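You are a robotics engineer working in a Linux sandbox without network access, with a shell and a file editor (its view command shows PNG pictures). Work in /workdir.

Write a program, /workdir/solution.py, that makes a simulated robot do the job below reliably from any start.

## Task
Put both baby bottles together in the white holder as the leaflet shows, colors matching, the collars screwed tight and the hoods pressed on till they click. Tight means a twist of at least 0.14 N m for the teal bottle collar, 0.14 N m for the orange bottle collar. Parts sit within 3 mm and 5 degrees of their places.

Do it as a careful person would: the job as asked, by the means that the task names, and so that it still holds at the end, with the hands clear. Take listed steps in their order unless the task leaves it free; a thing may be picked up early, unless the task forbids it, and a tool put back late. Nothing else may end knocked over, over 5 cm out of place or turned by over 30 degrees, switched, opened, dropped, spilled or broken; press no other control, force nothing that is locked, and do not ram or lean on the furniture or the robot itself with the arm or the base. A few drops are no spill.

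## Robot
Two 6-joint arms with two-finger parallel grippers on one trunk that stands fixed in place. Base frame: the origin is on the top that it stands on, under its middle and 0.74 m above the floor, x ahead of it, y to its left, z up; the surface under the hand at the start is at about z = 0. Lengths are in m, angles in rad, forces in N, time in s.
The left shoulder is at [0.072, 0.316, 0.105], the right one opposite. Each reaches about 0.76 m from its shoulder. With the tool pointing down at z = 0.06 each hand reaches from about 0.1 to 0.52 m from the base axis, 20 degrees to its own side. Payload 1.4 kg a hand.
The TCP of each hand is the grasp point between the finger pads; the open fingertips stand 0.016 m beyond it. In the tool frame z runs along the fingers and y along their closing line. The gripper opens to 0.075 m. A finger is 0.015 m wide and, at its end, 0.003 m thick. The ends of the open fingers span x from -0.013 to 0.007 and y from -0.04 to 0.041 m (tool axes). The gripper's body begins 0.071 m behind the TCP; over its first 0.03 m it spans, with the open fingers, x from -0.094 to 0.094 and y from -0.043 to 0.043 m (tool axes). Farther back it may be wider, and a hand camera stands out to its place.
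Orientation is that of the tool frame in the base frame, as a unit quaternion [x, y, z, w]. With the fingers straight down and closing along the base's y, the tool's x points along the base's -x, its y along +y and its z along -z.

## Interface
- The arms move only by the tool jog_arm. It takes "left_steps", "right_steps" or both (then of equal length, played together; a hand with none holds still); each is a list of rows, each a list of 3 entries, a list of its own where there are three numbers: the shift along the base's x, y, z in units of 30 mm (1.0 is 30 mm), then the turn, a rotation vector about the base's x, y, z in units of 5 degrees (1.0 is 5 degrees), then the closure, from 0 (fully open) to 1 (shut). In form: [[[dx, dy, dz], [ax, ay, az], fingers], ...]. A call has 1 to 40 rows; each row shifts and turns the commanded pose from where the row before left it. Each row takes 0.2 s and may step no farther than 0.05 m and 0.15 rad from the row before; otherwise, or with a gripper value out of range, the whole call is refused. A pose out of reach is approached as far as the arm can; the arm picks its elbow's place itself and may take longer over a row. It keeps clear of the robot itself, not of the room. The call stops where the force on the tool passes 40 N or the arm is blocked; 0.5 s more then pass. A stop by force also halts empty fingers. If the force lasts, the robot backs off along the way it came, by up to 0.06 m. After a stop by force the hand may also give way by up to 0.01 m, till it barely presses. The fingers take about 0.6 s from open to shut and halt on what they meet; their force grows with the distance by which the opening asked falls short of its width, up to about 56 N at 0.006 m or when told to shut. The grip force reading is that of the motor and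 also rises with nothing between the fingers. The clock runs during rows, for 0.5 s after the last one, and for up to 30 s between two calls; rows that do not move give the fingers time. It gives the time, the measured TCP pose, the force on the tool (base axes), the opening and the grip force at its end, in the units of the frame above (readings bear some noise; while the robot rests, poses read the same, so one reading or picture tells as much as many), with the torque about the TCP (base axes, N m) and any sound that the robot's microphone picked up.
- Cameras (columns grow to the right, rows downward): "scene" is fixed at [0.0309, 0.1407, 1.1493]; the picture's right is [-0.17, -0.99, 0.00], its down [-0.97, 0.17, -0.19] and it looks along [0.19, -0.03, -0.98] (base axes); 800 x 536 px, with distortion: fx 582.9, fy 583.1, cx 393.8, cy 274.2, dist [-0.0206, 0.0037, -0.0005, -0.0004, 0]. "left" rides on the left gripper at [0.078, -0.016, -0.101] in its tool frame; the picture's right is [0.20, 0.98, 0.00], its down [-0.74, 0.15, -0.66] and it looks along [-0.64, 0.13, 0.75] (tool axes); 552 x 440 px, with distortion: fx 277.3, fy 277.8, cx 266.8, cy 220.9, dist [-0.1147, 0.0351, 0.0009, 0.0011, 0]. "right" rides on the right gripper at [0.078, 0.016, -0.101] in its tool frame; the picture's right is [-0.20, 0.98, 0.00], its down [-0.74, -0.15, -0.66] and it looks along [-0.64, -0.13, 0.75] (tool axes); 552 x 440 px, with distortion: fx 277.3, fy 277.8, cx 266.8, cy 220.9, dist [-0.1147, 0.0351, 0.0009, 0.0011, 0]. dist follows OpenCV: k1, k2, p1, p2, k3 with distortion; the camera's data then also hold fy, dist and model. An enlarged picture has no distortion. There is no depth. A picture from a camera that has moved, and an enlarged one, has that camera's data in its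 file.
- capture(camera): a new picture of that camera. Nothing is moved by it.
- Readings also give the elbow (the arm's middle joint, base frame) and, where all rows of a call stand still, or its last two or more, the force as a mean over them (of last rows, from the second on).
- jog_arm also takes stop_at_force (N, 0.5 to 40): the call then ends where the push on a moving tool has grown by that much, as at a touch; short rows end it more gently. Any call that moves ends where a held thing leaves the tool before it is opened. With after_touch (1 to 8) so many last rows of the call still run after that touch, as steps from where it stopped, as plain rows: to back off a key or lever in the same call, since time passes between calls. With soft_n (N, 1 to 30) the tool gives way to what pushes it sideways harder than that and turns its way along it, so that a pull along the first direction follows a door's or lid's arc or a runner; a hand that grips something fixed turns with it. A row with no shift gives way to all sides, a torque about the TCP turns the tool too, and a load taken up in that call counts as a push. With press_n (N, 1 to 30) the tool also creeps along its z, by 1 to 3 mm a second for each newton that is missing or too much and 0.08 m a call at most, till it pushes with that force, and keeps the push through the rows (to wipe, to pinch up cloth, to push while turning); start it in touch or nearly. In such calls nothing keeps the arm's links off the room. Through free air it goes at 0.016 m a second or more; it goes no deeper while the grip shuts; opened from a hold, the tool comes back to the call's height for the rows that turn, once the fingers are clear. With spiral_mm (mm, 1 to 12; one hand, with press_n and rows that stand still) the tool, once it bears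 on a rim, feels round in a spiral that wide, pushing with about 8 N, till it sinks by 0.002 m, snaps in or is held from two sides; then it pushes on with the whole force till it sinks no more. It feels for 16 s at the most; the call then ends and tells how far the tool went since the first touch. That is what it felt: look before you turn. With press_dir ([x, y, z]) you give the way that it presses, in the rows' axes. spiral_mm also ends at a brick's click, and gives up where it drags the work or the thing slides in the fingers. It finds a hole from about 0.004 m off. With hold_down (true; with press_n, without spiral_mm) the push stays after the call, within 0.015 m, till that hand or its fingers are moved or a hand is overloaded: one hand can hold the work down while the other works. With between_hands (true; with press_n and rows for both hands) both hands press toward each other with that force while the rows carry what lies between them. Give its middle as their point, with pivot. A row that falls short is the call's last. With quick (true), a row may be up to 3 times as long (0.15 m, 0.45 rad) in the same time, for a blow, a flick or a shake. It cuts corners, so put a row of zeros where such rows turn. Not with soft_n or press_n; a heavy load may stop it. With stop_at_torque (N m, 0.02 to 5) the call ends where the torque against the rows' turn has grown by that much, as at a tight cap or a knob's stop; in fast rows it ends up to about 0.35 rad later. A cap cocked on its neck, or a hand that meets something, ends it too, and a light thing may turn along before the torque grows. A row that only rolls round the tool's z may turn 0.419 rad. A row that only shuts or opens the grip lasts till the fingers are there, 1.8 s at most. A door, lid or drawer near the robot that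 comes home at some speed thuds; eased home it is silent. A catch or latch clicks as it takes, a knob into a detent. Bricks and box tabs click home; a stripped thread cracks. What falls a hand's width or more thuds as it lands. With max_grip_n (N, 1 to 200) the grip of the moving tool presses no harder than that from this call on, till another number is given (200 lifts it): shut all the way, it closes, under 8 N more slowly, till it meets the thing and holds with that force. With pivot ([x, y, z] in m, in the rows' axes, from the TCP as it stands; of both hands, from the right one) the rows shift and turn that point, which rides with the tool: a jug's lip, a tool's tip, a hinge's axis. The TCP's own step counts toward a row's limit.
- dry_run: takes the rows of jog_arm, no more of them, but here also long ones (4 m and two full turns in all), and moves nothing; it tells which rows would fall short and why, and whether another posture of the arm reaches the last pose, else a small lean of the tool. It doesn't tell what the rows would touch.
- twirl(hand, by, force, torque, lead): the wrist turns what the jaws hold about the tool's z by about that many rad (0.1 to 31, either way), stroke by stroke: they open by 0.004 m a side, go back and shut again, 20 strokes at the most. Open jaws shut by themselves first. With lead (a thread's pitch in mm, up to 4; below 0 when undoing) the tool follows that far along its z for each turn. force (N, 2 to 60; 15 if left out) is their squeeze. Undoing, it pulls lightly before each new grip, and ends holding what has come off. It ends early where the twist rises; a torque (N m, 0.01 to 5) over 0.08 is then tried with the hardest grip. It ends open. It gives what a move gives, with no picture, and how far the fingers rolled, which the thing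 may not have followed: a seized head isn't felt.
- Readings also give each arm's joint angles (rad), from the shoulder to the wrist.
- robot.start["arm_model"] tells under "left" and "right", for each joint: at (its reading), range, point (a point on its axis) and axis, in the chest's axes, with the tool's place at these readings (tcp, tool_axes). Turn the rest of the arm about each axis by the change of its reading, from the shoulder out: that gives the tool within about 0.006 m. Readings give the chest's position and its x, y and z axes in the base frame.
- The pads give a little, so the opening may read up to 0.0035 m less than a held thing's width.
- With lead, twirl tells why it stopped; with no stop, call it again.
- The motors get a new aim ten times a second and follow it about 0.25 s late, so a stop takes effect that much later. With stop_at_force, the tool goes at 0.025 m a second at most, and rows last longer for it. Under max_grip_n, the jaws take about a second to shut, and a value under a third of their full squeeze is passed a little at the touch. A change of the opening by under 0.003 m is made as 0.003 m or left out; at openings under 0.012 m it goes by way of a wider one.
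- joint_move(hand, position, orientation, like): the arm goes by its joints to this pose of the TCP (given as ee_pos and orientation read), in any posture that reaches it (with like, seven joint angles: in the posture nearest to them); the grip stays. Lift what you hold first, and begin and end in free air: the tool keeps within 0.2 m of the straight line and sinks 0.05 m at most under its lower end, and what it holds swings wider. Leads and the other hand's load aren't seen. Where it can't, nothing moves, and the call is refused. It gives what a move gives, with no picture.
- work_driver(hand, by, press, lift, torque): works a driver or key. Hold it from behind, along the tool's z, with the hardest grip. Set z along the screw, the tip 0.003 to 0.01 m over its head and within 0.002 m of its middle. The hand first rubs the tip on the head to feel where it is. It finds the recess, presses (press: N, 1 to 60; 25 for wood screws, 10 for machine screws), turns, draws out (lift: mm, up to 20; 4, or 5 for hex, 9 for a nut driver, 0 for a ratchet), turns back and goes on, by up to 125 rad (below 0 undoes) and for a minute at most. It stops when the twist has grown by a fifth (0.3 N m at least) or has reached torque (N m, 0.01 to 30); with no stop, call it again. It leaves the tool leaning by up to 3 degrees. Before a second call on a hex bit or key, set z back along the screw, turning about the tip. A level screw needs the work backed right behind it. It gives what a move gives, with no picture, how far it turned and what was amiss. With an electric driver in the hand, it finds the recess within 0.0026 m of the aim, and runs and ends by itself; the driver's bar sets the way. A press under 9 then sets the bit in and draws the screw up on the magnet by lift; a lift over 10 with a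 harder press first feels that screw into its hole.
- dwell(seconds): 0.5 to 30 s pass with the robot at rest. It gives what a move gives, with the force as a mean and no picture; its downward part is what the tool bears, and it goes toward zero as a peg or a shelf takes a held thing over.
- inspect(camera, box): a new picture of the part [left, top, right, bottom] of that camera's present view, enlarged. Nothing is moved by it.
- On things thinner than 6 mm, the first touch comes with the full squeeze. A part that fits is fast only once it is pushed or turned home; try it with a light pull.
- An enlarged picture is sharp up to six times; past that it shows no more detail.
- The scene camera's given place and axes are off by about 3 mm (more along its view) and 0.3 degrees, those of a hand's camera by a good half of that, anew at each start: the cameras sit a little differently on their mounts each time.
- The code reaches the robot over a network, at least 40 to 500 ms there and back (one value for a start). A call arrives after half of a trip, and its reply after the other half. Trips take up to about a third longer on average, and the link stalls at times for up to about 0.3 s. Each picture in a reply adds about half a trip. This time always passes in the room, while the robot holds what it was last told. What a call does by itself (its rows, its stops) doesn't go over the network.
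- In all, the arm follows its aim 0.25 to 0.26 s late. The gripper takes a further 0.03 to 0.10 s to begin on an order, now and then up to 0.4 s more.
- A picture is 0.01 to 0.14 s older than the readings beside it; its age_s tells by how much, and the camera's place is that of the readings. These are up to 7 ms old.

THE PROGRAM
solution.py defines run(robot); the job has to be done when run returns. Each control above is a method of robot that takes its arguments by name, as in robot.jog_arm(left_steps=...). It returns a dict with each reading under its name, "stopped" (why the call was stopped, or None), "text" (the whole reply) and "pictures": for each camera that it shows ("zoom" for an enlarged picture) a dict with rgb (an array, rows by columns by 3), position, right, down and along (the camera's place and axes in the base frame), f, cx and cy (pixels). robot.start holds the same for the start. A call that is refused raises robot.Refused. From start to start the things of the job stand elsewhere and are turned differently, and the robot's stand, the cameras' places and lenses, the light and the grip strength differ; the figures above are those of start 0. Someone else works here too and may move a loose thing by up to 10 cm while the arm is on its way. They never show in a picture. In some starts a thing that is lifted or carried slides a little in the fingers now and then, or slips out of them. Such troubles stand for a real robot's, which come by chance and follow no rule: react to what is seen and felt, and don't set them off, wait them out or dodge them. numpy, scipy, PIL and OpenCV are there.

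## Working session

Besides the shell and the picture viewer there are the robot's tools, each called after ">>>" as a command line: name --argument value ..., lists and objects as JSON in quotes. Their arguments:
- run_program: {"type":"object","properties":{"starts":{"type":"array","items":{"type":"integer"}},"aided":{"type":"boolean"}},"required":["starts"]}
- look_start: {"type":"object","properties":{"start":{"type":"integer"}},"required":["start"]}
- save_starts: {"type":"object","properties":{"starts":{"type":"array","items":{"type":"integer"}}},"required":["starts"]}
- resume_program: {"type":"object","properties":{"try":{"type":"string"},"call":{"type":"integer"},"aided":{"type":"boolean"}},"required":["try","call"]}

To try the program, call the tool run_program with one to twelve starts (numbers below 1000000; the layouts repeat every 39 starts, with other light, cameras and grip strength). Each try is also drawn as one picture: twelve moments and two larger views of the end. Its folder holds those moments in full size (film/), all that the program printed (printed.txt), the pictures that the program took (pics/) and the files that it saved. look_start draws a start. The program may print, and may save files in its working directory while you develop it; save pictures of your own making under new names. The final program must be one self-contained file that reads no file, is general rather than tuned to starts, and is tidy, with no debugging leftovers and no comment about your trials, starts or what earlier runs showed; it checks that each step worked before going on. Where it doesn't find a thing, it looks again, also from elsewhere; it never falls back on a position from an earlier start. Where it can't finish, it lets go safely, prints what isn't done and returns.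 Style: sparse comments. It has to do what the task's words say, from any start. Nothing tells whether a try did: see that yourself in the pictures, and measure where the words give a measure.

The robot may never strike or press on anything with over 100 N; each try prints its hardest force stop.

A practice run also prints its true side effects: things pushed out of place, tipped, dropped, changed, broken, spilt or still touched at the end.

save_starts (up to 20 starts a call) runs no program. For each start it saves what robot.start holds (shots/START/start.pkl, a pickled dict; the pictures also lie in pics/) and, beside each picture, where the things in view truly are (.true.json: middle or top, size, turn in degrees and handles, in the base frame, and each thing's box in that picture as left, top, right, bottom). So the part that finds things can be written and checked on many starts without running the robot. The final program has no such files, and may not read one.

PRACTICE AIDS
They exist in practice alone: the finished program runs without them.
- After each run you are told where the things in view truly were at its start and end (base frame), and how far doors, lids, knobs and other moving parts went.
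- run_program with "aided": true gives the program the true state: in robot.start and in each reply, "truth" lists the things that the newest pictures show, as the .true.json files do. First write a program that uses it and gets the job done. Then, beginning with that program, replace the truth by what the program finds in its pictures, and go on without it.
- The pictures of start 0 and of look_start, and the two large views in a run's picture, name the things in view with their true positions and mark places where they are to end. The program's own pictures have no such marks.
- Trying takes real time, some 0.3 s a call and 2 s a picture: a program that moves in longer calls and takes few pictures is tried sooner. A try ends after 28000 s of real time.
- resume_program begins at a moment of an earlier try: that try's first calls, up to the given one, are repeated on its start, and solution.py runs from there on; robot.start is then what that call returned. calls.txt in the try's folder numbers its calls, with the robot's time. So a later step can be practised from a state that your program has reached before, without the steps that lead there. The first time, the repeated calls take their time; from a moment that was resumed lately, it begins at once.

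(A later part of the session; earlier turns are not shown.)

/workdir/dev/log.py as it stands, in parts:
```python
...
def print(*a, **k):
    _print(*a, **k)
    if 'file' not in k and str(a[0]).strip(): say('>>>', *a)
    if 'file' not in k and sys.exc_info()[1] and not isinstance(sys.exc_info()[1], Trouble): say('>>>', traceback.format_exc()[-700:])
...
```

```bash
cd /workdir && cat src/arm.py src/parts.py
```

```text
def adjoint(T):
    R, (x, y, z) = T[:3, :3], T[:3, 3]
    A = np.zeros((6, 6))
    A[:3, :3] = A[3:, 3:] = R
    A[:3, 3:] = np.array([[0, -z, y], [z, 0, -x], [-y, x, 0]]) @ R
    return A


def shifted(T, d):
    return pose(T[..., :3, :3], T[..., :3, 3] + d)


def lifted(T, z):
    return shifted(T, np.multiply.outer(z, UP))


def standing(p):
    return pose(np.eye(3), p)


def gap(A, B):
    return np.linalg.norm(A[:3, 3] - B[:3, 3]), np.linalg.norm(rotvec(A[:3, :3] @ B[:3, :3].T))


class Block:
    """A box or a round post (half sizes r, r, h) to keep clear of."""

    def __init__(self, T, half, round=False):
        self.T, self.half, self.round = T, np.asarray(half, float), round
        self.back, self.reach = inv(T), np.linalg.norm(self.half)

    def corners(self):
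        return carry(self.T, np.mgrid[-1:2:2, -1:2:2, -1:2:2].reshape(3, -1).T * self.half)

    def distance(self, P):
        L = np.abs(carry(self.back, P))
        if self.round:
            d = np.stack([np.hypot(L[..., 0], L[..., 1]) - self.half[0], L[..., 2] - self.half[2]], -1)
        else:
            d = L - self.half
        return np.linalg.norm(np.maximum(d, 0), axis=-1) + np.minimum(d.max(-1), 0)


def post(x, y, r, top):
    return Block(standing([x, y, 0]), [r, r, top], True)


def rod(a, b, r):
    a, b = np.asarray(a, float), np.asarray(b, float)
    return Block(pose(frame_along(b - a), (a + b) / 2), [r, r, np.linalg.norm(b - a) / 2], True)


def frame_along(z):
    """Axes with the given z and a level y."""
    z = unit(z)
    y = np.cross(UP, z) if abs(z[2]) < 0.8 else np.cross(z, [1, 0, 0])
    return np.stack([np.cross(unit(y), z), unit(y), z], 1)


# Balls (x, y beyond the pad, z, radius) that cover a finger, and the rest of the hand.
FINGER = np.array([(3.5, 1.5, 12.5, 3.5), (-3, 1.5, 12.5, 3.5), (3, 2, 5, 4), (-4, 2, 5, 4), (-10, 2, 4, 4),
                   (2, 3, -4, 5), (-8, 3, -4, 5), (-17, 3, -6, 5), (0, 6, -16, 7), (-14, 6, -16, 7), (-28, 6, -20, 7),
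                   (-3, 9, -30, 10), (-22, 9, -30, 10), (-42, 9, -35, 10), (-6, 14, -48, 14), (-32, 14, -48, 14),
                   (-58, 14, -50, 14), (-82, 14, -57, 13)]) / 1000
PALM = np.array([(x, y, -76, 16) for x in (-7, -32, -57, -82) for y in (-29, 0, 29)] +
                [(-44, 0, -108, 34), (-44, 0, -140, 33), (-44, 0, -175, 32), (-85, 0, -98, 20)]) / 1000
STALK = np.array([(0, 3, -117, 12), (22, 7, -116, 12), (44, 11, -114, 12), (64, 14, -112, 12), (87, 17, -110, 22)]) / 1000
FIXTURES = [post(0, 0, 0.057, 0.13), rod([0, 0, 0.1], [-0.2, 0, 0.55], 0.035)]
FIXTURES += [post(0.06, y, 0.052, 0.15) for y in (-0.3, 0.3)] + [Block(standing([0.06, y, 0]), [0.038, 0.102, 0.022]) for y in (-0.3, 0.3)]
TRUNK = np.vstack([np.linspace([0, 0, 0.05, 0.05], [-0.2, 0, 0.55, 0.035], 20)]
                  + [np.linspace([0.06, y, 0.03, 0.042], [0.06, y, 0.115, 0.052], 4) for y in (-0.3, 0.3)])


class Arm:
    """One arm, with a model of how its true pose differs from its readings."""
    DEG, STIFF = np.pi / 180, np.array([330, 330, 330, 12, 12, 12])
    MEAN = np.r_[0, 0, 0, np.array([0, -0.5, 0, 0, 0, 0, 0, 0, 0, 0.16, 0.16, 0.5, 0.5]) * DEG]
    SIGMA = np.r_[0.006, 0.006, 0.005, np.array([0.5, 0.8, 0.4, 0.7, 0.8, 1.0, 2.5, 3, 2.5, 0.06, 0.08, 0.4, 0.6]) * DEG]

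    def __init__(self, side):
        self.side, self.kin = side, Kin(side)
        self.error = self.MEAN.copy()
        self.closure, self.opening = 0.0, 0.075

    def sag(self, q, error):
        P, A, R, p = self.kin.chain(q)
        masses = [(1.2, (P[..., 1, :] + P[..., 2, :]) / 2), (1.0, (P[..., 2, :] + P[..., 3, :]) / 2),
                  (0.45, (P[..., 3, :] + P[..., 4, :]) / 2), (1.0, p + R @ [-0.042, 0, -0.113])]
        dq = np.zeros(np.shape(q)) + error[6:12]
        for j in range(1, 5):
            moment = sum(m * (c - P[..., j, :]) for m, c in masses[j - 1:])
            dq[..., j] += error[11 + j] * 9.81 * np.sum(A[..., j, :] * np.cross(UP, moment), -1)
        return dq

    def footing(self, error):
        return standing(self.kin.base) @ twist(error[:6]) @ standing(-self.kin.base)

    def true(self, q, error=None):
        error = self.error if error is None else error
        return self.footing(error) @ self.kin.fk(q + self.sag(q, error))

    def jacobian(self, q):
        back = inv(self.true(q))
        return np.stack([untwist(back @ self.true(q, self.error + d)) / 1e-4 for d in np.eye(16) * 1e-4], 1)

    def solve(self, T):
        """Joint readings that truly put the tool at T (..., 4, 4), and their margin to limits and singularities."""
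        T = inv(self.footing(self.error)) @ T
        true, margin = self.kin.ik(T[..., :3, :3], T[..., :3, 3])
        q = true - self.sag(true - self.error[6:12], self.error)
        return q, np.where(margin < -0.2, margin, self.freedom(q))

    def levers(self, q):
        """Torque on each joint from a newton that pushes the tool upward."""
        P, A, _, p = self.kin.chain(q)
        return np.cross(A, p[..., None, :] - P)[..., 2]

    def leaning(self, q, force):
        """The aim at which the soft joints, held at q, push down with that force."""
        return q - force * self.levers(q) / self.STIFF

    def freedom(self, q):
        P = self.kin.chain(q)[0]
        out = np.sum((P[..., 4, :2] - P[..., 0, :2]) * unit(P[..., 1, :2] - P[..., 0, :2]), -1)
        lo, hi = np.maximum(self.kin.LO, [-2.2, -9, 0.5, -9, 0.25, -9]), np.minimum(self.kin.HI, [2.2, 9, 9, 9, 2.89, 9])
        return np.minimum(np.minimum(q - lo, hi - q).min(-1), (out - 0.06) * 4)

    def hand_balls(self, opening):
        fingers = FINGER + [0, opening / 2, 0, 0]
        return np.vstack([fingers, fingers * [1, -1, 1, 1], PALM, STALK * [1, self.kin.s, 1, 1]])

    def balls(self, q, opening=None, load=None):
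        """Centres (..., n, 3) and radii of balls that cover the links, the hand and a load (balls in tool axes)."""
        P, A, R, p = self.kin.chain(q + self.sag(q, self.error))
        sh, el, w4, w5 = (P[..., i, :] for i in range(1, 5))
        knee = el + 0.045 * np.cross(unit(w4 - el), A[..., 1, :])
        links = [(sh + (el - sh) * t, 0.045) for t in (0.25, 0.5, 0.75)] + [(el, 0.055), (knee, 0.05)]
        links += [(knee + (w4 - knee) * t, 0.04) for t in (0.2, 0.4, 0.6, 0.8)]
        links += [(w4, 0.047), (w5 - 0.055 * self.kin.s * A[..., 4, :], 0.045)]
        hand = self.hand_balls(self.opening if opening is None else opening)
        if load is not None:
            hand = np.vstack([hand, load])
        C = np.concatenate([np.stack([c for c, _ in links], -2), p[..., None, :] + hand[:, :3] @ np.swapaxes(R, -1, -2)], -2)
        return carry(self.footing(self.error), C), np.r_[[r for _, r in links], hand[:, 3]]


LINKS = 11
SHY = 0.012  # The controller keeps the hand this far from the robot's body.


def clearance(arm, Q, blocks, other=None, opening=None, load=None, tips=1, floor=0.0):
    """Least distance, up to 0.05 m, of the arm at each of Q (n, 6) from the blocks, the table and both arms."""
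    C, r = arm.balls(Q, opening, load)
    D = C[..., 2] - r - floor
    D[:, :3] = 0.05
    fingers = np.s_[:, LINKS:LINKS + 2 * len(FINGER)]
    D[fingers] = D[fingers] * tips + 0.004 * (tips - 1)
    D = np.minimum(D, 0.05)
    for b in blocks + FIXTURES:
        R = r + SHY * (b in FIXTURES) * (np.arange(len(r)) >= LINKS)
        near = np.linalg.norm(C - b.T[:3, 3], axis=-1) < b.reach + R + 0.05
        if np.allclose(b.T[:2, 3], arm.kin.base[:2]):
            near[:, :4] = False
        if near.any():
            D[near] = np.minimum(D[near], b.distance(C[near]) - np.broadcast_to(R, near.shape)[near])
    D = D.min(1)
    free = np.r_[LINKS:LINKS + 2 * len(FINGER) + 12, LINKS + 2 * len(FINGER) + len(PALM):len(r)]
    own = np.linalg.norm(C[:, free, None] - C[:, None, :9], axis=-1) - r[free, None] - r[:9]
    D = np.minimum(D, own.min((1, 2)) + 0.004)
    if other is not None:
        O, s = other
        for c, radius in zip(O, s):
            near = np.linalg.norm(C[:, [3, 7, 9, LINKS]] - c, axis=-1).min(1) < 0.3
            if near.any():
                D[near] = np.minimum(D[near], (np.linalg.norm(C[near] - c, axis=-1) - r).min(1) - radius - 0.008)
    return D


LEVER = np.array([0.45, 0.45, 0.4, 0.27, 0.2, 0.13])


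def between(a, b, step=0.02):
    n = int(np.linalg.norm((b - a) * LEVER) / step) + 1
    return a + (b - a) * np.linspace(0, 1, n + 1)[:, None]


def find_route(arm, start, goal, room, rng, margin=0.02):
    """Joint waypoints from start to goal that keep the margin, or less only close to the ends; None if there are none."""
    ends = np.array([start, goal])
    tight, cramped = room(ends) - 0.003, arm.freedom(ends) - 0.01

    def ok(Q):
        away = np.linalg.norm((Q[:, None] - ends) * LEVER, axis=-1)
        need = np.minimum(margin, (tight + 0.25 * np.maximum(away - 0.02, 0)).min(1))
        return (room(Q) >= need) & (arm.freedom(Q) >= np.minimum(0.02, (cramped + 0.2 * away).min(1)))

    def clear(a, b):
        return ok(between(a, b)).all()

    def grow(tree, target):
        i = int(np.argmin(np.linalg.norm((np.array([q for q, _ in tree]) - target) * LEVER, axis=1)))
        Q = between(tree[i][0], target)
        good = ok(Q)
        n = len(Q) if good.all() else int(np.argmin(good))
        for k in sorted({*range(5, n, 5), n - 1} if n > 1 else ()):
            tree.append((Q[k], i))
            i = len(tree) - 1
        return n == len(Q), n > 1

    def trace(tree):
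        i, out = len(tree) - 1, []
        while i is not None:
            out.append(tree[i][0])
            i = tree[i][1]
        return out

    if clear(start, goal):
        return [start, goal]
    trees = [[(start, None)], [(goal, None)]]
    for i in range(500):
        a, b = trees[i % 2], trees[1 - i % 2]
        target = start + (goal - start) * rng.uniform(0, 1) + rng.normal(0, 0.2 + i / 400, 6) - [0, 0.25, 0.25, 0, 0, 0]
        if grow(a, np.clip(target, arm.kin.LO, arm.kin.HI))[1] and grow(b, a[-1][0])[0]:
            path = trace(trees[0])[::-1] + trace(trees[1])
            out, k = [start], 0
            while k < len(path) - 1:
                k = next((j for j in range(len(path) - 1, k + 1, -1) if clear(path[k], path[j])), k + 1)
                out.append(path[k])
            return out
    return None


def bottle_shape(h, tint):
    profile = [(25, 0), (28, 3), (28, h - 41.3), (28.1, h - 41.2), (28.1, h - 25.4), (28, h - 25.3), (21.3, h - 15.5), (21.3, h)]
    return Lathe(profile, [WHITE] * 4 + [tint] + [WHITE] * 4, [(28.1, h - 41.2, tint, 1), (28.1, h - 25.4, tint, -1)])


def vent_shape(h):
    return Lathe([(3, 0), (5, 2), (5, h - 41), (17.4, h - 20), (17.4, h - 11), (21, h - 11), (21, h - 8), (10, h - 8), (10, h)], BLUE)


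def teat_shape():
    return Lathe([(21, 0), (21, 3), (17.2, 3), (15.3, 15), (6.2, 25.4), (6.1, 34.2), (3.8, 38)], CREAM, [], [(21, 3), (17.2, 3)])


def collar_shape(tint):
    profile = [(27.7, 0), (27.7, 11), (25.1, 11), (25.1, 17), (23.6, 20)]
    return Lathe(profile, tint, [(17.2, 20, tint, 0)], [(23, 0), (27.7, 11), (25.1, 11), (23.6, 20), (17.2, 20)])


def hood_shape(tint):
    return Lathe([(28, 0), (28, 18.3), (17.2, 44), (13.4, 48)], tint)


class Squashed:
    """A shape squeezed along its y."""

    def __init__(self, shape, ratio):
        self.shape, self.scale = shape, np.array([1, ratio, 1])

    def edges(self, eye):
        return self.shape.edges(eye / self.scale) * np.r_[self.scale, self.scale, 1 / self.scale, 1]


# A way to grip a part: at what height (below zero: from the top), how far out on the fingers, the width there,
# how good it is for moving the part aside, the force, how much the part gives, the opening at which the fingers stop,
# and the closing line's skew and shift from the axis.
Hold = namedtuple('Hold', 'level tip width merit squeeze give stop skew aside', defaults=(0.55, 20, 0.0, 0.0, 0.0, 0.0))
HOLDS = {'bottle': [Hold(-0.033, 0.002, 0.056, 0.75), Hold(0.025, 0.002, 0.056)],
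         'vent': [Hold(-0.0095, 0.004, 0.042, 0.75), Hold(-0.05, 0.009, 0.01), Hold(0.022, 0.012, 0.01)]
         + [Hold(-0.02, 0.005, 0.04, 0.45, skew=skew, aside=0.01 * skew) for skew in (0.55, -0.55, 0.8, -0.8)],
         'teat': [Hold(0.015, 0.008, 0.033, 0.75, 7, 0.005, 0.0275), Hold(0.034, 0.01, 0.013, 0.55, 11, 0.001)],
         'collar': [Hold(0.012, 0.008, 0.056, 0.75)] + [Hold(0.016, 0.01, 0.012, aside=aside) for aside in (0.02, -0.02)],
         'hood': [Hold(0.014, 0.008, 0.056, 0.75, 10, 0.002)]}


class Part:
    """A part with its pose and that pose's covariance: in the base frame, or in the frame of the tool that holds it."""

    def __init__(self, name, kind, shape):
        self.name, self.kind, self.shape = name, kind, shape
        self.tint, self.holds = shape.tint[0], HOLDS[kind]
        self.vague = {'teat': (0.003, 2.5), 'hood': (0.003, 2.0), 'collar': (0.0012, 1.0)}.get(kind, (0.002, 1.0))
        self.T = self.cov = self.hand = self.last = None
        self.seated, self.members, self.refuted, self.failed, self.daring = False, [self], [], [], 0.0
        self.use(self.holds[0])

    def use(self, hold):
        self.hold, self.level, self.width, self.span = hold, hold.level % self.shape.height, hold.width, min(hold.width + 0.02, 0.075)

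    def looks(self):
        return Squashed(self.shape, 1 - self.hold.give / self.width) if self.hand else self.shape

    def spread(self, *sigmas):
        """Covariance of shifts, and of turns about the place of the grip."""
        return seen_from(standing(-self.level * UP), spread(*sigmas, 0))

    def grasp(self, heading, tilt):
        """Tool poses in the part's frame."""
        R = rot([self.hold.skew, 0, 0]) @ tool_axes(0.0, tilt)
        return placed(0, 0, heading) @ pose(R, [0, self.hold.aside, self.level] - self.hold.tip * R[:, 2])

    def attitudes(self):
        """The ways in which the part can lie on the table, the usual one first."""
        slant = np.degrees(np.arctan2(self.shape.height - 0.013, 0.016))
        tilts = {'bottle': (0, 90), 'vent': (slant,), 'teat': (0, 115), 'collar': (0, 180, 90), 'hood': (0, 180, 113)}[self.kind]
        return [self.on_table(R) for R in rot(np.radians(tilts)[:, None] * [0, 1, 0])]

    def rests(self):
        """The attitudes from which the part can be picked up for use."""
        return [T[:3, :3] for T in self.attitudes() if T[2, 2] > -0.9 and (self.kind != 'collar' or T[2, 2] > 0.9)]

    def on_table(self, R):
        return pose(R, -R @ (self.level * UP) * [1, 1, 0] - (self.outline() @ R[2]).min() * UP)

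    def rest(self, T):
        self.T, self.hand = pose(frame_along(T[:3, 2]), T[:3, 3]), None

    def lose(self, T):
        self.last, self.T, self.hand = carry(T, self.level * UP), None, None

    def refute(self):
        self.refuted.append((carry(self.T, self.level * UP), self.T[:3, 2]))
        self.lose(self.T)

    def headroom(self, T):
        """How far the fingers must rise from their grip to pass over the part at T."""
        return carry(T, self.outline())[:, 2].max() - carry(T, self.level * UP)[2] + 0.03

    def outline(self):
        return np.vstack([circle_edge(r, z, 0, n=14)[:, :3] for r, z in self.shape.P[1:-1]])

    def blocks(self):
        P, out = self.shape.P, []
        cuts = {'vent': (0, self.shape.height - 0.04), 'teat': (0, 0.004, 0.024), 'hood': (0, 0.032)}.get(self.kind, (0,))
        for lo, hi in zip(cuts, cuts[1:] + (self.shape.height,)):
            r = np.interp(np.linspace(lo + 1e-4, hi - 1e-4, 50), P[1:-1, 1], P[1:-1, 0]).max()
            out.append(Block(self.T @ standing([0, 0, (lo + hi) / 2]), [r, r, (hi - lo) / 2], True))
        return out

    def balls(self):
        """Balls in the part's frame that roughly fill it."""
        P, out = self.shape.P, []
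        for z in np.arange(0.006, self.shape.height, 0.012):
            r = np.interp(np.linspace(z - 0.006, z + 0.006, 9), P[1:-1, 1], P[1:-1, 0]).max()
            turns = np.arange(8) * np.pi / 4 if r > 0.01 else [0]
            out += [[max(r - 0.007, 0) * np.cos(a), max(r - 0.007, 0) * np.sin(a), z, 0.007] for a in turns]
        return np.array(out)


class Stack:
    """A hole of the holder, the parts that belong there, and the heights of those that are in place."""
    FLOOR, PITCH, TRAVEL = 0.006, 0.003, 0.006
    hand = None

    def __init__(self, colour, tint, size, x, height):
        self.colour, self.x, self.level = colour, x, height / 1000
        self.parts = [Part(f'{size} bottle', 'bottle', bottle_shape(height, tint)), Part(f'{size} vent', 'vent', vent_shape(height + 1)),
                      Part('teat', 'teat', teat_shape()), Part(f'{colour} collar', 'collar', collar_shape(tint)),
                      Part(f'{colour} hood', 'hood', hood_shape(tint))]
        self.members, self.fast, self.T, self.cov = {}, set(), None, None
        self.turned, self.running = 0.0, None

    def height(self, part):
        """Where the part comes to rest before it is screwed or pressed."""
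        return {'bottle': 0, 'vent': 0.01, 'teat': self.level + 0.003, 'collar': self.level - 0.005, 'hood': self.level + 0.001}[part.kind]

    def above(self, z):
        return standing(carry(self.T, self.level * UP) + (z - self.level) * UP)

    def rest(self, T):
        self.T = T
        for part, z in self.members.items():
            part.T = T @ standing(z * UP)

    def add(self, part):
        if not self.members:
            self.T = part.T
        part.seated, part.failed, self.members[part] = True, [], self.height(part)
        self.steady()

    def steady(self):
        """Take the stack to stand upright under its rim, as it does when left alone."""
        self.rest(standing([*self.above(0)[:2, 3], self.FLOOR]))
        self.cov = loose(self.T, 1.5, 0.5, 0, 0.4)

    def looks(self):
        return self

    def outline(self):
        P = np.vstack([part.outline() + z * UP for part, z in self.members.items()])
        return P[P[:, 2] > self.level - 0.05]

    def edges(self, eye):
        out = []
        for part, z in self.members.items():
            E = part.shape.edges(eye - z * UP) + np.r_[z * UP, np.zeros(7)]
            for other, h in self.members.items():
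                if other is not part:
                    E = E[~other.shape.hides(eye - h * UP, E[:, :3] - h * UP, 0.985, 0.0005)]
            out.append(E)
        return np.vstack(out)
```

```bash
cd /workdir && cat dev/log.py; ls runs/033_start108 runs/033_start108/v | head -40; ./tr 033_start108 '.' 200 | head -70
```

```text
import sys, io, os, pickle, time, traceback, base64, zlib
np.set_printoptions(suppress=True, linewidth=200)
TR = open('trace.txt', 'w'); os.makedirs('v', exist_ok=True)
G = dict(calls=0, depth=0, view=0, truth={}, job=None, im=None)
TN = {'tall bottle': 'tall baby bottle', 'short bottle': 'short baby bottle', 'tall vent': 'long vent tube', 'short vent': 'short vent tube', 'teat': 'wide teat'}
def tname(name): return TN.get(name) or name.replace(' ', ' bottle ')
def say(*a):
    print('%4d %4.0f %s' % (G['calls'], G['job'].now['t'] if G['job'] else 0, ' ' * G['depth']) + ' '.join(map(str, a)), file=TR, flush=True)
def mm(v): return '(%s)' % ','.join('%.0f' % (1000 * x) for x in v)
def mm1(v): return '(%s)' % ','.join('%.1f' % (1000 * x) for x in v)
def short(a):
    if isinstance(a, Part): return a.name
    if isinstance(a, Stack): return a.colour + '-stack'
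    if isinstance(a, Plan): return short((a.score, a.arm, a.lean, a.relay)) + ' w%s' % (a.hold and a.hold[2])
    if isinstance(a, Arm): return a.side[0].upper()
    if isinstance(a, (float, np.floating)): return '%.2f' % a
    if isinstance(a, (bool, np.bool_, int, str)) or a is None: return str(a)
    if isinstance(a, np.ndarray) and a.shape == (4, 4): return mm(a[:3, 3])
    if isinstance(a, np.ndarray) and a.shape == (3,): return mm(a)
    if isinstance(a, np.ndarray) and a.ndim == 1: return '[%d]' % len(a)
    if isinstance(a, (tuple, list)) and len(a) < 6: return ' '.join(map(short, a))
    return '_'
def off(job, body):
    part = body if isinstance(body, Part) else next(iter(body.members), None)
    if part is None or part.T is None: return '-'
    T = job.where(part); mid = carry(T, [0, 0, part.shape.height / 2]); tilt = np.degrees(np.arccos(T[2, 2].clip(-1, 1)))
    s = '%s t%.0f' % (mm(mid), tilt)
    c = G['truth'].get(tname(part.name))
    if c:
        o = min(c, key=lambda o: np.linalg.norm(o['centre'] - mid)); s += ' err%s T%d' % (mm(mid - o['centre']), o['tilt'])
    if part.hand is not None:
        s += ' in%s %.0f' % (mm1(carry(part.T, part.level * UP)), np.degrees(np.arctan2(part.T[0, 2], -part.T[2, 2])))
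    return s
def flush_view():
    if G['im'] is not None:
        im = G['im']; k = min(1, 640 / max(im.shape[:2]))
        cv2.imwrite('v/%03d.jpg' % G['view'], cv2.resize(im, None, fx=k, fy=k, interpolation=cv2.INTER_AREA)[..., ::-1]); G['im'] = None
def around(cls, name):
    def deco(f):
        old = getattr(cls, name); setattr(cls, name, lambda self, *a, **k: f(old, self, *a, **k))
    return deco
@around(Rig, 'call')
def _(old, self, control, **k):
    G['job'] = self; r = old(self, control, **k); G['calls'] += 1
    if r.get('pictures') and r.get('truth'):
        for n in {o['name'] for o in r['truth']}: G['truth'][n] = [o for o in r['truth'] if o['name'] == n]
    if r.get('stopped') or r.get('heard'): say('!!', r.get('stopped'), r.get('heard'))
    return r
@around(Rig, 'picture')
def _(old, self, *a, **k):
    flush_view(); v = old(self, *a, **k); G['view'] += 1; G['im'] = v.rgb.copy(); v.number = G['view']; return v
@around(Rig, 'fit')
def _(old, self, view, shape, T, cov, target=None):
    f = old(self, view, shape, T, cov, target); G['fits'] = G.get('fits', '') + ' q%.2f/%.2f' % (f.quality, f.seen)
    if G['im'] is not None and G['im'].shape == view.rgb.shape:
        E = f.visible(f.T)[0]
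        if len(E):
            for q in image_edges(view, E, f.T)[0]: cv2.circle(G['im'], tuple(np.clip(np.round(q), -99, 9999).astype(int).tolist()), 1, (255, 0, 255) if f.quality > 0.4 else (255, 0, 0), -1)
    return f
@around(Rig, 'see')
def _(old, self, view, body, *a, **k):
    G['fits'] = ''; r = old(self, view, body, *a, **k); say('see', short(body), 'v%d' % view.number, view.name[0], r, G['fits'], off(self, body)); return r
@around(Rig, 'see_holder')
def _(old, self, view):
    G['fits'] = ''; r = old(self, view); h = self.cal.holder()[:3, 3]; o = G['truth'].get('bottle holder')
    say('holder v%d' % view.number, view.name[0], r, G['fits'], 's%.0f' % getattr(self.cal, 'surprise', 0), mm(h[:2]), 'err' + mm(h[:2] - o[0]['centre'][:2]) if o else ''); return r
@around(Rig, 'fingers')
def _(old, self, arm, opening, *a, **k):
    old(self, arm, opening, *a, **k)
    if opening == 0 and a[0] < 25: say('shut %.1f' % (1000 * arm.opening))
@around(Rig, 'lower')
def _(old, self, arm, T):
    r = old(self, arm, T); say('lower', r, mm1(self.tool(arm)[:3, 3] - T[:3, 3]), np.round(self.now[arm.side + '_force'])); return r
@around(Scout, 'read')
def _(old, self, chart, *a, **k):
    before, n, t = self.missing(), len(self.guesses), time.process_time(); rgb = chart.rgb.copy()
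    G['charts'] = G.get('charts', 0) + 1
    cv2.imwrite('v/chart%d.jpg' % G['charts'], rgb[..., ::-1], [cv2.IMWRITE_JPEG_QUALITY, 97]); np.savez_compressed('v/chart%d' % G['charts'], eye=chart.T[:3, 3], known=np.packbits(chart.known))
    old(self, chart, *a, **k)
    say('read chart%d %.0fs' % (G['charts'], time.process_time() - t), ' '.join('%s%.2f' % (k[0], v) for k, v in self.shares.items()), 'others', len(self.others), 'missing:', [p.name for p in self.missing()], 'guess:', [s.name + mm(s.T[:2, 3]) for s in self.guesses[n:]])
    for p in before:
        if p.T is not None: say(' +', p.name, off(self, p))
class Saver(pickle.Pickler):
    def persistent_id(self, o):
        if isinstance(o, type) and globals().get(o.__name__) is o: return o.__name__
        if o is G['job'].robot: return 'robot'
        if isinstance(o, np.ndarray) and o.size > 200000 and not any(o is getattr(G['job'].table, k, None) for k in ('table', 'near', 'known')): return 'none'
def save_state(job):
    b = io.BytesIO(); now = job.now; job.now = {k: v for k, v in now.items() if k != 'pictures'}
    job.lens = {k: v for k, v in job.lens.items()}; Saver(b).dump(job); job.now = now; open('v/state%d.bin' % G['calls'], 'wb').write(zlib.compress(b.getvalue(), 1))
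def load_state(robot, data, calls):
    class Loader(pickle.Unpickler):
        def persistent_load(self, i): return robot if i == 'robot' else None if i == 'none' else globals()[i]
    job = Loader(io.BytesIO(zlib.decompress(base64.b64decode(data)))).load(); job.now = {**job.now, **robot.start}; G['calls'] = calls
    fresh = [Stack('orange', ORANGE, 'short', Holder.HOLE, 90), Stack('teal', TEAL, 'tall', -Holder.HOLE, 140)]
    for a, b in list(zip(job.parts, [p for s in fresh for p in s.parts])) + list(zip(job.stacks, fresh)):
        for k, v in b.__dict__.items():
            if k not in a.__dict__ or k == 'holds': a.__dict__[k] = v
    job.__dict__.setdefault('missed', []); job.__dict__.setdefault('astray', False)
    return job
def traced(name, keep=False):
    cls = next(c for c in Job.__mro__ if name in c.__dict__)
    @around(cls, name)
    def _(old, self, *a, **k):
        G['job'] = self
        if keep: save_state(self)
        if name != 'advance': say(name, *map(short, a)); G['depth'] += 1
        try:
            r = old(self, *a, **k)
            if r is not None and name != 'advance' and short(r) != '_': say('->', short(r))
            return r
        finally: G['depth'] -= name != 'advance'
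for _n in 'overview peer calibrate plan take set_down set_aside place sits sweep screw stiffest press'.split(): traced(_n)
@around(Job, 'stroke')
def _(old, self, arm, part, poses, push):
    r = old(self, arm, part, poses, push); say('stroke', push, '%.2f' % r); return r
@around(Job, 'sunk')
def _(old, self, *a):
    r = old(self, *a); say('sunk', r and '%.1f' % (1000 * r)); return r
for _n in ('advance', 'survey'): traced(_n, True)
Job.PATIENCE = 9
_print = print
def print(*a, **k):
    _print(*a, **k)
    if 'file' not in k and str(a[0]).strip(): say('>>>', *a)
    if 'file' not in k and sys.exc_info()[1] and not isinstance(sys.exc_info()[1], Trouble): say('>>>', traceback.format_exc()[-700:])
_run = run
def run(robot):
    try:
        if 'STATE' in globals(): load_state(robot, *STATE).work()
        else: _run(robot)
    except Exception: print(traceback.format_exc()[-900:])
    finally: flush_view(); say('end', __import__('resource').getrusage(0).ru_maxrss // 1024, 'MB'); _print(' ' * 3000)
runs/033_start108:
calls.txt
film
film.png
pics
printed.txt
solution.py
trace.txt
v

runs/033_start108/v:
001.jpg
002.jpg
003.jpg
004.jpg
005.jpg
006.jpg
007.jpg
008.jpg
009.jpg
010.jpg
011.jpg
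012.jpg
013.jpg
014.jpg
015.jpg
016.jpg
017.jpg
018.jpg
019.jpg
020.jpg
021.jpg
022.jpg
023.jpg
024.jpg
025.jpg
026.jpg
027.jpg
028.jpg
029.jpg
   2    2 survey
   5   10  overview
  10   11   read chart1 5s l0.95 s0.92 others 12 missing: ['short bottle', 'short vent', 'teat', 'orange collar', 'orange hood', 'tall bottle', 'tall vent', 'teat', 'teal collar', 'teal hood'] guess: 
  17   26   read chart2 2s l0.95 s0.92 others 16 missing: ['short bottle', 'short vent', 'teat', 'orange collar', 'orange hood', 'tall bottle', 'tall vent', 'teat', 'teal collar', 'teal hood'] guess: 
  24   41   read chart3 2s l0.95 s0.92 others 17 missing: ['short bottle', 'short vent', 'teat', 'orange collar', 'orange hood', 'tall bottle', 'tall vent', 'teat', 'teal collar', 'teal hood'] guess: 
  26   51  peer (80,110,0)
  29   58   read chart4 2s l0.95 s0.92 h0.64 others 17 missing: ['short bottle', 'short vent', 'teat', 'orange collar', 'orange hood', 'tall bottle', 'tall vent', 'teat', 'teal collar', 'teal hood'] g
  30   58  holder v14 s Y  q1.00/0.13 s3 (111,-35) err(-70,-31)
  30   58  calibrate L
  33   64   holder v15 l Y  q0.69/0.80 s3 (110,-32) err(-71,-28)
  36   74   holder v16 l N  q0.56/0.78 s3 (110,-32) err(-71,-28)
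  39   79   holder v17 l Y  q0.60/0.84 s1 (109,-32) err(-72,-28)
  42   84   holder v18 l Y  q0.65/0.78 s2 (108,-31) err(-73,-27)
  45   94   holder v19 l Y  q0.60/0.82 s3 (108,-31) err(-73,-27)
  48  100   holder v20 l N  q0.58/0.81 s3 (108,-31) err(-73,-27)
  52  107   holder v21 l Y  q0.66/0.82 s2 (108,-31) err(-73,-27)
  55  114   holder v22 l Y  q0.66/0.83 s4 (108,-31) err(-73,-27)
  55  114   -> Y
  56  120  calibrate R
  59  126   holder v23 r N  q0.46/0.77 s4 (108,-31) err(-73,-27)
  63  138   holder v24 r N  q0.44/0.88 s4 (108,-31) err(-73,-27)
  66  148   holder v25 r N  q0.52/0.90 s4 (108,-31) err(-73,-27)
  69  155   holder v26 r N  q0.42/0.79 s4 (108,-31) err(-73,-27)
  69  155   -> N
  70  162 >>> Trouble: the right camera does not find the holder
  72  164 survey
  76  167  holder v27 s Y  q1.00/0.13 s0 (108,-31) err(-73,-27)
  76  167  calibrate L
  79  174   holder v28 l Y  q0.62/0.81 s1 (107,-32) err(-74,-28)
  82  182   holder v29 l Y  q0.76/0.72 s0 (107,-32) err(-74,-28)
  85  187   holder v30 l N  q0.56/0.81 s0 (107,-32) err(-74,-28)
  88  195   holder v31 l Y  q0.67/0.70 s2 (107,-32) err(-74,-28)
  91  203   holder v32 l Y  q0.62/0.82 s1 (107,-32) err(-74,-28)
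  94  211   holder v33 l N  q0.52/0.78 s1 (107,-32) err(-74,-28)
  97  217   holder v34 l Y  q0.76/0.73 s2 (108,-32) err(-73,-28)
 100  225   holder v35 l Y  q0.64/0.85 s3 (108,-32) err(-73,-28)
 100  225   -> Y
 101  231  calibrate R
 104  237   holder v36 r N  q0.47/0.80 s3 (108,-32) err(-73,-28)
 108  249   holder v37 r N  q0.49/0.91 s3 (108,-32) err(-73,-28)
 111  259   holder v38 r N  q0.50/0.89 s3 (108,-32) err(-73,-28)
 114  267   holder v39 r N  q0.52/0.77 s3 (108,-32) err(-73,-28)
 114  267   -> N
 115  274 >>> Trouble: the right camera does not find the holder
 117  276 survey
 120  278  holder v40 s Y  q1.00/0.13 s0 (108,-32) err(-73,-28)
 120  278  calibrate L
 123  285   holder v41 l Y  q0.61/0.82 s0 (108,-31) err(-73,-27)
 127  298   holder v42 l Y  q0.62/0.81 s3 (108,-31) err(-73,-27)
 130  307   holder v43 l Y  q0.73/0.76 s4 (107,-31) err(-74,-27)
 133  314   holder v44 l Y  q0.62/0.81 s1 (107,-31) err(-74,-27)
 136  318   holder v45 l Y  q0.61/0.82 s1 (107,-31) err(-74,-27)
 139  326   holder v46 l Y  q0.62/0.80 s0 (107,-31) err(-74,-27)
 139  326   -> Y
 140  330  calibrate R
 143  336   holder v47 r N  q0.46/0.81 s0 (107,-31) err(-74,-27)
 147  348   holder v48 r N  q0.54/0.79 s0 (107,-31) err(-74,-27)
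 150  353   holder v49 r N  q0.51/0.75 s0 (107,-31) err(-74,-27)
 153  360   holder v50 r N  q0.52/0.90 s0 (107,-31) err(-74,-27)
 153  360   -> N
 154  365 >>> Trouble: the right camera does not find the holder
 156  367 survey
 160  371  holder v51 s Y  q1.00/0.13 s0 (107,-31) err(-74,-27)
 160  371  calibrate L
 163  377   holder v52 l Y  q0.65/0.83 s2 (107,-32) err(-74,-28)
 166  385   holder v53 l N  q0.60/0.77 s2 (107,-32) err(-74,-28)
 169  396   holder v54 l N  q0.51/0.83 s2 (107,-32) err(-74,-28)
 172  402   holder v55 l Y  q0.70/0.77 s4 (107,-32) err(-74,-28)
 175  408   holder v56 l Y  q0.64/0.70 s6 (107,-32) err(-74,-28)
 178  418   holder v57 l Y  q0.65/0.84 s8 (107,-31) err(-74,-27)
```

```bash
cd /workdir && python - <<'E'
import cv2,numpy as np
R='runs/033_start108/v/'
ims=[cv2.imread(R+n) for n in ('chart3.jpg','chart4.jpg','014.jpg','015.jpg','023.jpg')]
for i in ims: print(i.shape)
def f(i,w=640,h=480):
    k=min(w/i.shape[1],h/i.shape[0]); j=cv2.resize(i,None,fx=k,fy=k,interpolation=cv2.INTER_AREA); o=np.zeros((h,w,3),np.uint8); o[:j.shape[0],:j.shape[1]]=j; return o
a=[f(i) for i in ims]+[np.zeros((480,640,3),np.uint8)]
cv2.imwrite('/tmp/m.png',np.vstack([np.hstack(a[:3]),np.hstack(a[3:])]))
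E
cat src/find.py
```

```text
(1000, 1900, 3)
(1000, 1900, 3)
(430, 640, 3)
(443, 552, 3)
(443, 552, 3)


def ramp(x, lo, hi):
    return np.clip((x - lo) / (hi - lo), 0, 1)


def placed(x, y, heading):
    return pose(rot(np.multiply.outer(heading, UP)), np.stack(np.broadcast_arrays(x, y, 0.0), -1))


class Sheet:
    """A flat shape given by its corners."""

    def __init__(self, corners, tint):
        self.corners = C = np.array(corners, float)
        sides = zip(C, np.roll(C, -1, 0))
        self.E = np.vstack([line_edge(a, b, unit((a + b) / 2 - C.mean(0)), tint, int(np.linalg.norm(b - a) / 0.006)) for a, b in sides])

    def edges(self, eye):
        return self.E


LEAFLET = Sheet([[0, -0.21, 0.002], [0, 0.21, 0.002], [0.141, 0.21, 0.265], [0.141, -0.21, 0.265]], WHITE)
STAND = Sheet([[-0.135, -0.034, 0.006], [0.135, -0.034, 0.006], [0.135, 0.034, 0.006], [-0.135, 0.034, 0.006]], GREEN)


class Chart(View):
    """Pictures from one place, joined as if taken straight down, a pixel to a millimetre of the table."""
    FAR, LEFT, SIZE = 0.95, 0.95, (1900, 1000)
    EITHER, HUE = np.float32([0, 0, 0, 0, 0, 0.3, 1]), 0.0

    def __init__(self, eye):
        super().__init__(dict(rgb=np.zeros((*self.SIZE[::-1], 3), np.uint8), f=eye[2] * 1000, position=eye,
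                              cx=(self.LEFT - eye[1]) * 1000, cy=(self.FAR - eye[0]) * 1000,
                              right=[0, -1, 0], down=[-1, 0, 0], along=[0, 0, -1]))
        self.known = np.zeros((self.h, self.w), bool)

    def shown(self, view, balls):
        """The homography from the view, and which pixels of the chart it shows past the balls."""
        mask = np.zeros((view.h, view.w), np.uint8)
        mask[4:-4, 4:-4] = 1
        C = carry(inv(view.T), balls[:, :3])
        for centre, radius in zip(C, balls[:, 3]):
            if centre[2] > radius:
                cv2.circle(mask, np.round(view.pixel(centre)).astype(int).tolist(), int(view.f * radius / centre[2] * 1.05), 0, -1)
        K = lambda v: np.array([[v.f, 0, v.c[0]], [0, v.f, v.c[1]], [0, 0, 1]])
        H = K(self) @ self.T[:3, :3].T @ view.T[:3, :3] @ np.linalg.inv(K(view))
        ahead = np.add.outer(*(np.arange(n) * g for n, g in zip(self.SIZE[::-1], np.linalg.inv(H)[2, 1::-1]))) > -np.linalg.inv(H)[2, 2]
        return H, (cv2.warpPerspective(mask, H, self.SIZE, flags=cv2.INTER_NEAREST) > 0) & ahead

    def add(self, view, balls):
        H, shown = self.shown(view, balls)
        new = shown & ~self.known
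        self.rgb[new] = cv2.warpPerspective(view.rgb, H, self.SIZE, flags=cv2.INTER_CUBIC)[new]
        self.known |= shown

    def colour(self):
        """Maps of how much each pixel looks like each tint, judged against the table around it."""
        self.sure = cv2.erode(self.known.astype(np.uint8), np.ones((7, 7), np.uint8)).astype(np.float32)
        C = cv2.transform(self.logs(1), np.array([[1, -1, 0], [0, -1, 1], [0, 1, 0]]))
        grain = cv2.GaussianBlur(np.abs(C[..., 2] - cv2.GaussianBlur(C[..., 2], (0, 0), 4)), (0, 0), 3)
        small, sure, middle = C[::4, ::4], self.sure[::4, ::4] > 0, np.s_[108:212, 112:362]
        table = wood = np.median(small[middle][sure[middle]], 0)
        vivid = float(np.clip(-wood[1] / 0.58, 0.85, 2.5))
        for sigma, within in ((15, [0.1, 0.25, 0.6]), (12, [0.05, 0.1, 0.5])):
            bare = (sure & (np.abs(small - table) < np.multiply(within, vivid)).all(2)).astype(np.float32)
            blur = lambda image: cv2.GaussianBlur(image, (0, 0), sigma)
            table = (blur(small * bare[..., None]) + 1e-3 * wood) / (blur(bare) + 1e-3)[..., None]
        C -= cv2.resize(table.astype(np.float32), self.SIZE)
        C /= np.float32([vivid ** 0.5, vivid, 1])
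        red, blue, light = np.moveaxis(C, 2, 0)
        pale, cold, lit = blue - 2 * red - 0.2 * light, ramp(-red, 0.27, 0.37), ramp(light, -1.0, -0.7)
        mild = (1 - cold) * ramp(-red, -0.3, -0.15) * lit
        self.maps = {TEAL: ramp(-red - blue, -0.05, 0.2) * ramp(-red, 0.3, 0.5), ORANGE: ramp(red, 0.06, 0.18) * ramp(-blue, 0.15, 0.35),
                     BLUE: ramp(blue + red, 0.0, 0.12) * ramp(blue, 0.3, 0.5) * ramp(-red, 0.22, 0.34),
                     GREEN: cold * ramp(red, -0.8, -0.6) * ramp(-blue, -0.62, -0.5) * ramp(blue, 0.08, 0.25) * lit,
                     WHITE: ramp(pale, 0.2, 0.45) * mild, CREAM: ramp(pale, 0.08, 0.22) * mild}
        for image in self.maps.values():
            image *= self.sure
        self.odd = (np.hypot(red, blue) > 0.4).astype(np.float32) * lit * self.sure
        self.busy = ramp(grain, 0.025, 0.05) * ramp(-np.hypot(red, blue), -0.5, -0.35) * self.sure
        top = np.argwhere(cv2.morphologyEx(bare, cv2.MORPH_OPEN, np.ones((9, 9))))
        self.table = np.zeros_like(self.sure, np.uint8)
        if len(top):
            cv2.fillPoly(self.table, [cv2.convexHull(4 * top[:, ::-1].astype(np.int32))], 1)
        for image in (self.odd, self.busy, self.maps[ORANGE]):
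            image *= self.table
        self.near = cv2.dilate(self.table, np.ones((121, 121)))

    def shed(self):
        """Free the colour maps."""
        self.blurs, self.maps, self.odd, self.busy = {}, {}, None, None

    def on_table(self, p):
        return -0.1 < p[0] < 0.8 and sample(self.near, self.project([[[*p[:2], 0]]]))[0, 0] > 0.5

    def bare(self, P):
        """Whether the points (m, n, 3) lie over the table, 0.05 m or more from its edge."""
        return sample(cv2.erode(self.table, np.ones((101, 101))), self.project(P * [1, 1, 0])) > 0.5

    def clutter(self, width):
        """Outlines of the patches that are not table and are that many mm wide at least."""
        odd = cv2.morphologyEx(self.odd, cv2.MORPH_CLOSE, np.ones((width // 6, width // 6))) > 0.5
        odd = cv2.morphologyEx(odd.astype(np.uint8), cv2.MORPH_OPEN, np.ones((width, width)))
        return cv2.findContours(odd, cv2.RETR_EXTERNAL, cv2.CHAIN_APPROX_SIMPLE)[0]

    def plain(self, points):
        """Whether the chart shows an even ground at all the points."""
        uv = self.project(points)[None]
        return sample(self.sure, uv).min() > 0.5 and np.ptp(sample(self.logs(1), uv)[..., 1]) < 0.2

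    def hidden(self, P):
        return sample(self.sure, self.project(P)[None])[0] < 0.5

    def outline(self, shape, T):
        T = inv(self.T) @ T
        E = shape.edges(inv(T)[:3, 3])
        E = E[E[:, 9] != SHADE]
        uv, n, C = image_edges(self, E, T)
        weight = np.linalg.norm(self.pixel(C + 0.001 * E[:, 3:6] @ T[:3, :3].T) - uv, axis=1)
        return uv, n, E[:, 9].astype(int), weight, self.T[2, 3] - C[:, 2].mean()

    def hull(self, points):
        return cv2.convexHull(np.clip(self.project(points), -5000, 5000).astype(np.int32))

    def cover(self, hull, grow):
        for image in (self.sure, self.odd, self.busy, *self.maps.values()):
            cv2.fillPoly(image, [hull], 0)
            cv2.polylines(image, [hull], True, 0, 2 * grow)

    def seeds(self, tint, size):
        """Pixels amid patches of the tint that are about that many mm wide."""
        image = np.maximum(self.maps[tint], 0.6 * self.busy) if tint == CREAM else self.maps[tint]
        small = cv2.resize(image, None, fx=0.25, fy=0.25, interpolation=cv2.INTER_AREA)
        small = cv2.GaussianBlur(small, (0, 0), size / 12) - cv2.GaussianBlur(small, (0, 0), size / 5)
        peaks = (small == cv2.dilate(small, np.ones((int(size / 8) * 2 + 1,) * 2))) & (small > 0.05)
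        uv = np.argwhere(peaks)[:, ::-1] * 4 + 1.5
        return uv[np.argsort(-small[peaks])]

    def slide(self, shape, T, reach, step):
        """How well its tints fill the shape's outline at best, and where, when it is slid over the table from T."""
        uv, n, tints, weight, height = self.outline(shape, T)
        shifts = np.stack(np.meshgrid(*[np.arange(-reach, reach + 1, step)] * 2), -1).reshape(-1, 1, 2)
        score = np.zeros(len(shifts))
        for tint in np.unique(tints):
            pick = np.flatnonzero(tints == tint)[::2]
            inner, outer = (sample(self.maps[tint], uv[pick] + shifts + n[pick] * d * step) for d in (-1.0, 0.8))
            edge = self.edginess(uv[pick] + shifts, n[pick], tint, 2.0) * sample(self.sure, uv[pick] + shifts)
            score += (inner * (1 - outer) + edge) @ weight[pick] / weight.sum()
        best = np.argmax(score)
        return score[best], shifted(T, np.r_[-shifts[best, 0, ::-1], 0] * (self.T[2, 3] - height) / self.f)

    def support(self, shape, T):
        """Share of the visible outline that the picture bears out, that outline's length and its share of the whole."""
        uv, n, tints, weight, _ = self.outline(shape, T)
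        seen = weight * sample(self.sure, uv[None])[0]
        edge = np.clip(responses(self, uv, n, tints, 1.3, 2).max(1), 0, None) ** 2
        inner = uv - np.multiply.outer([3, 6], n)
        fill = np.choose(tints, [sample(self.maps[tint], inner).max(0) for tint in range(SHADE)])
        return seen @ ((0.5 + 0.5 * fill) * edge / (edge + 0.07 ** 2)) / (seen.sum() + 1e-9), seen.sum(), seen.sum() / weight.sum()

    def match(self, shape, tint, rest, size, reach, step, turns, rng, most=8):
        """Sightings (share borne out, length and share of the outline seen, pose) of a shape that rests on the table in the given way."""
        round = isinstance(shape, Lathe)
        middle = carry(rest, shape.edges(9 * UP)[:, :3]).mean(0)
        spots = [p for p in self.at_height(self.seeds(tint, size), middle[2]) if self.on_table(p)]
        found, out = [], []
        for spot in spots[:most]:
            starts = placed(*spot[:2], turns[:1] if round and abs(rest[2, 2]) > 0.99 else turns) @ shifted(rest, -middle * [1, 1, 0])
            found.append(max((self.slide(shape, T, reach, step) for T in starts), key=lambda s: s[0]))
        for score, T in sorted(found, key=lambda s: -s[0])[:4]:
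            if score > 0.15:
                T = self.slide(shape, T, reach // 2, step)[1]
                cov = loose(T, step, 1.0, np.degrees(turns[1] - turns[0]) / 2, 0.3, round)
                T = self.T @ Fit(self, shape, inv(self.T) @ T, cov, self.hidden, rng).T
                share, length, seen = self.support(shape, T)
                if seen > 0.4:
                    out.append((share, length, seen, T))
        return sorted(out, key=lambda s: -s[1] * (s[0] - 0.3))
```

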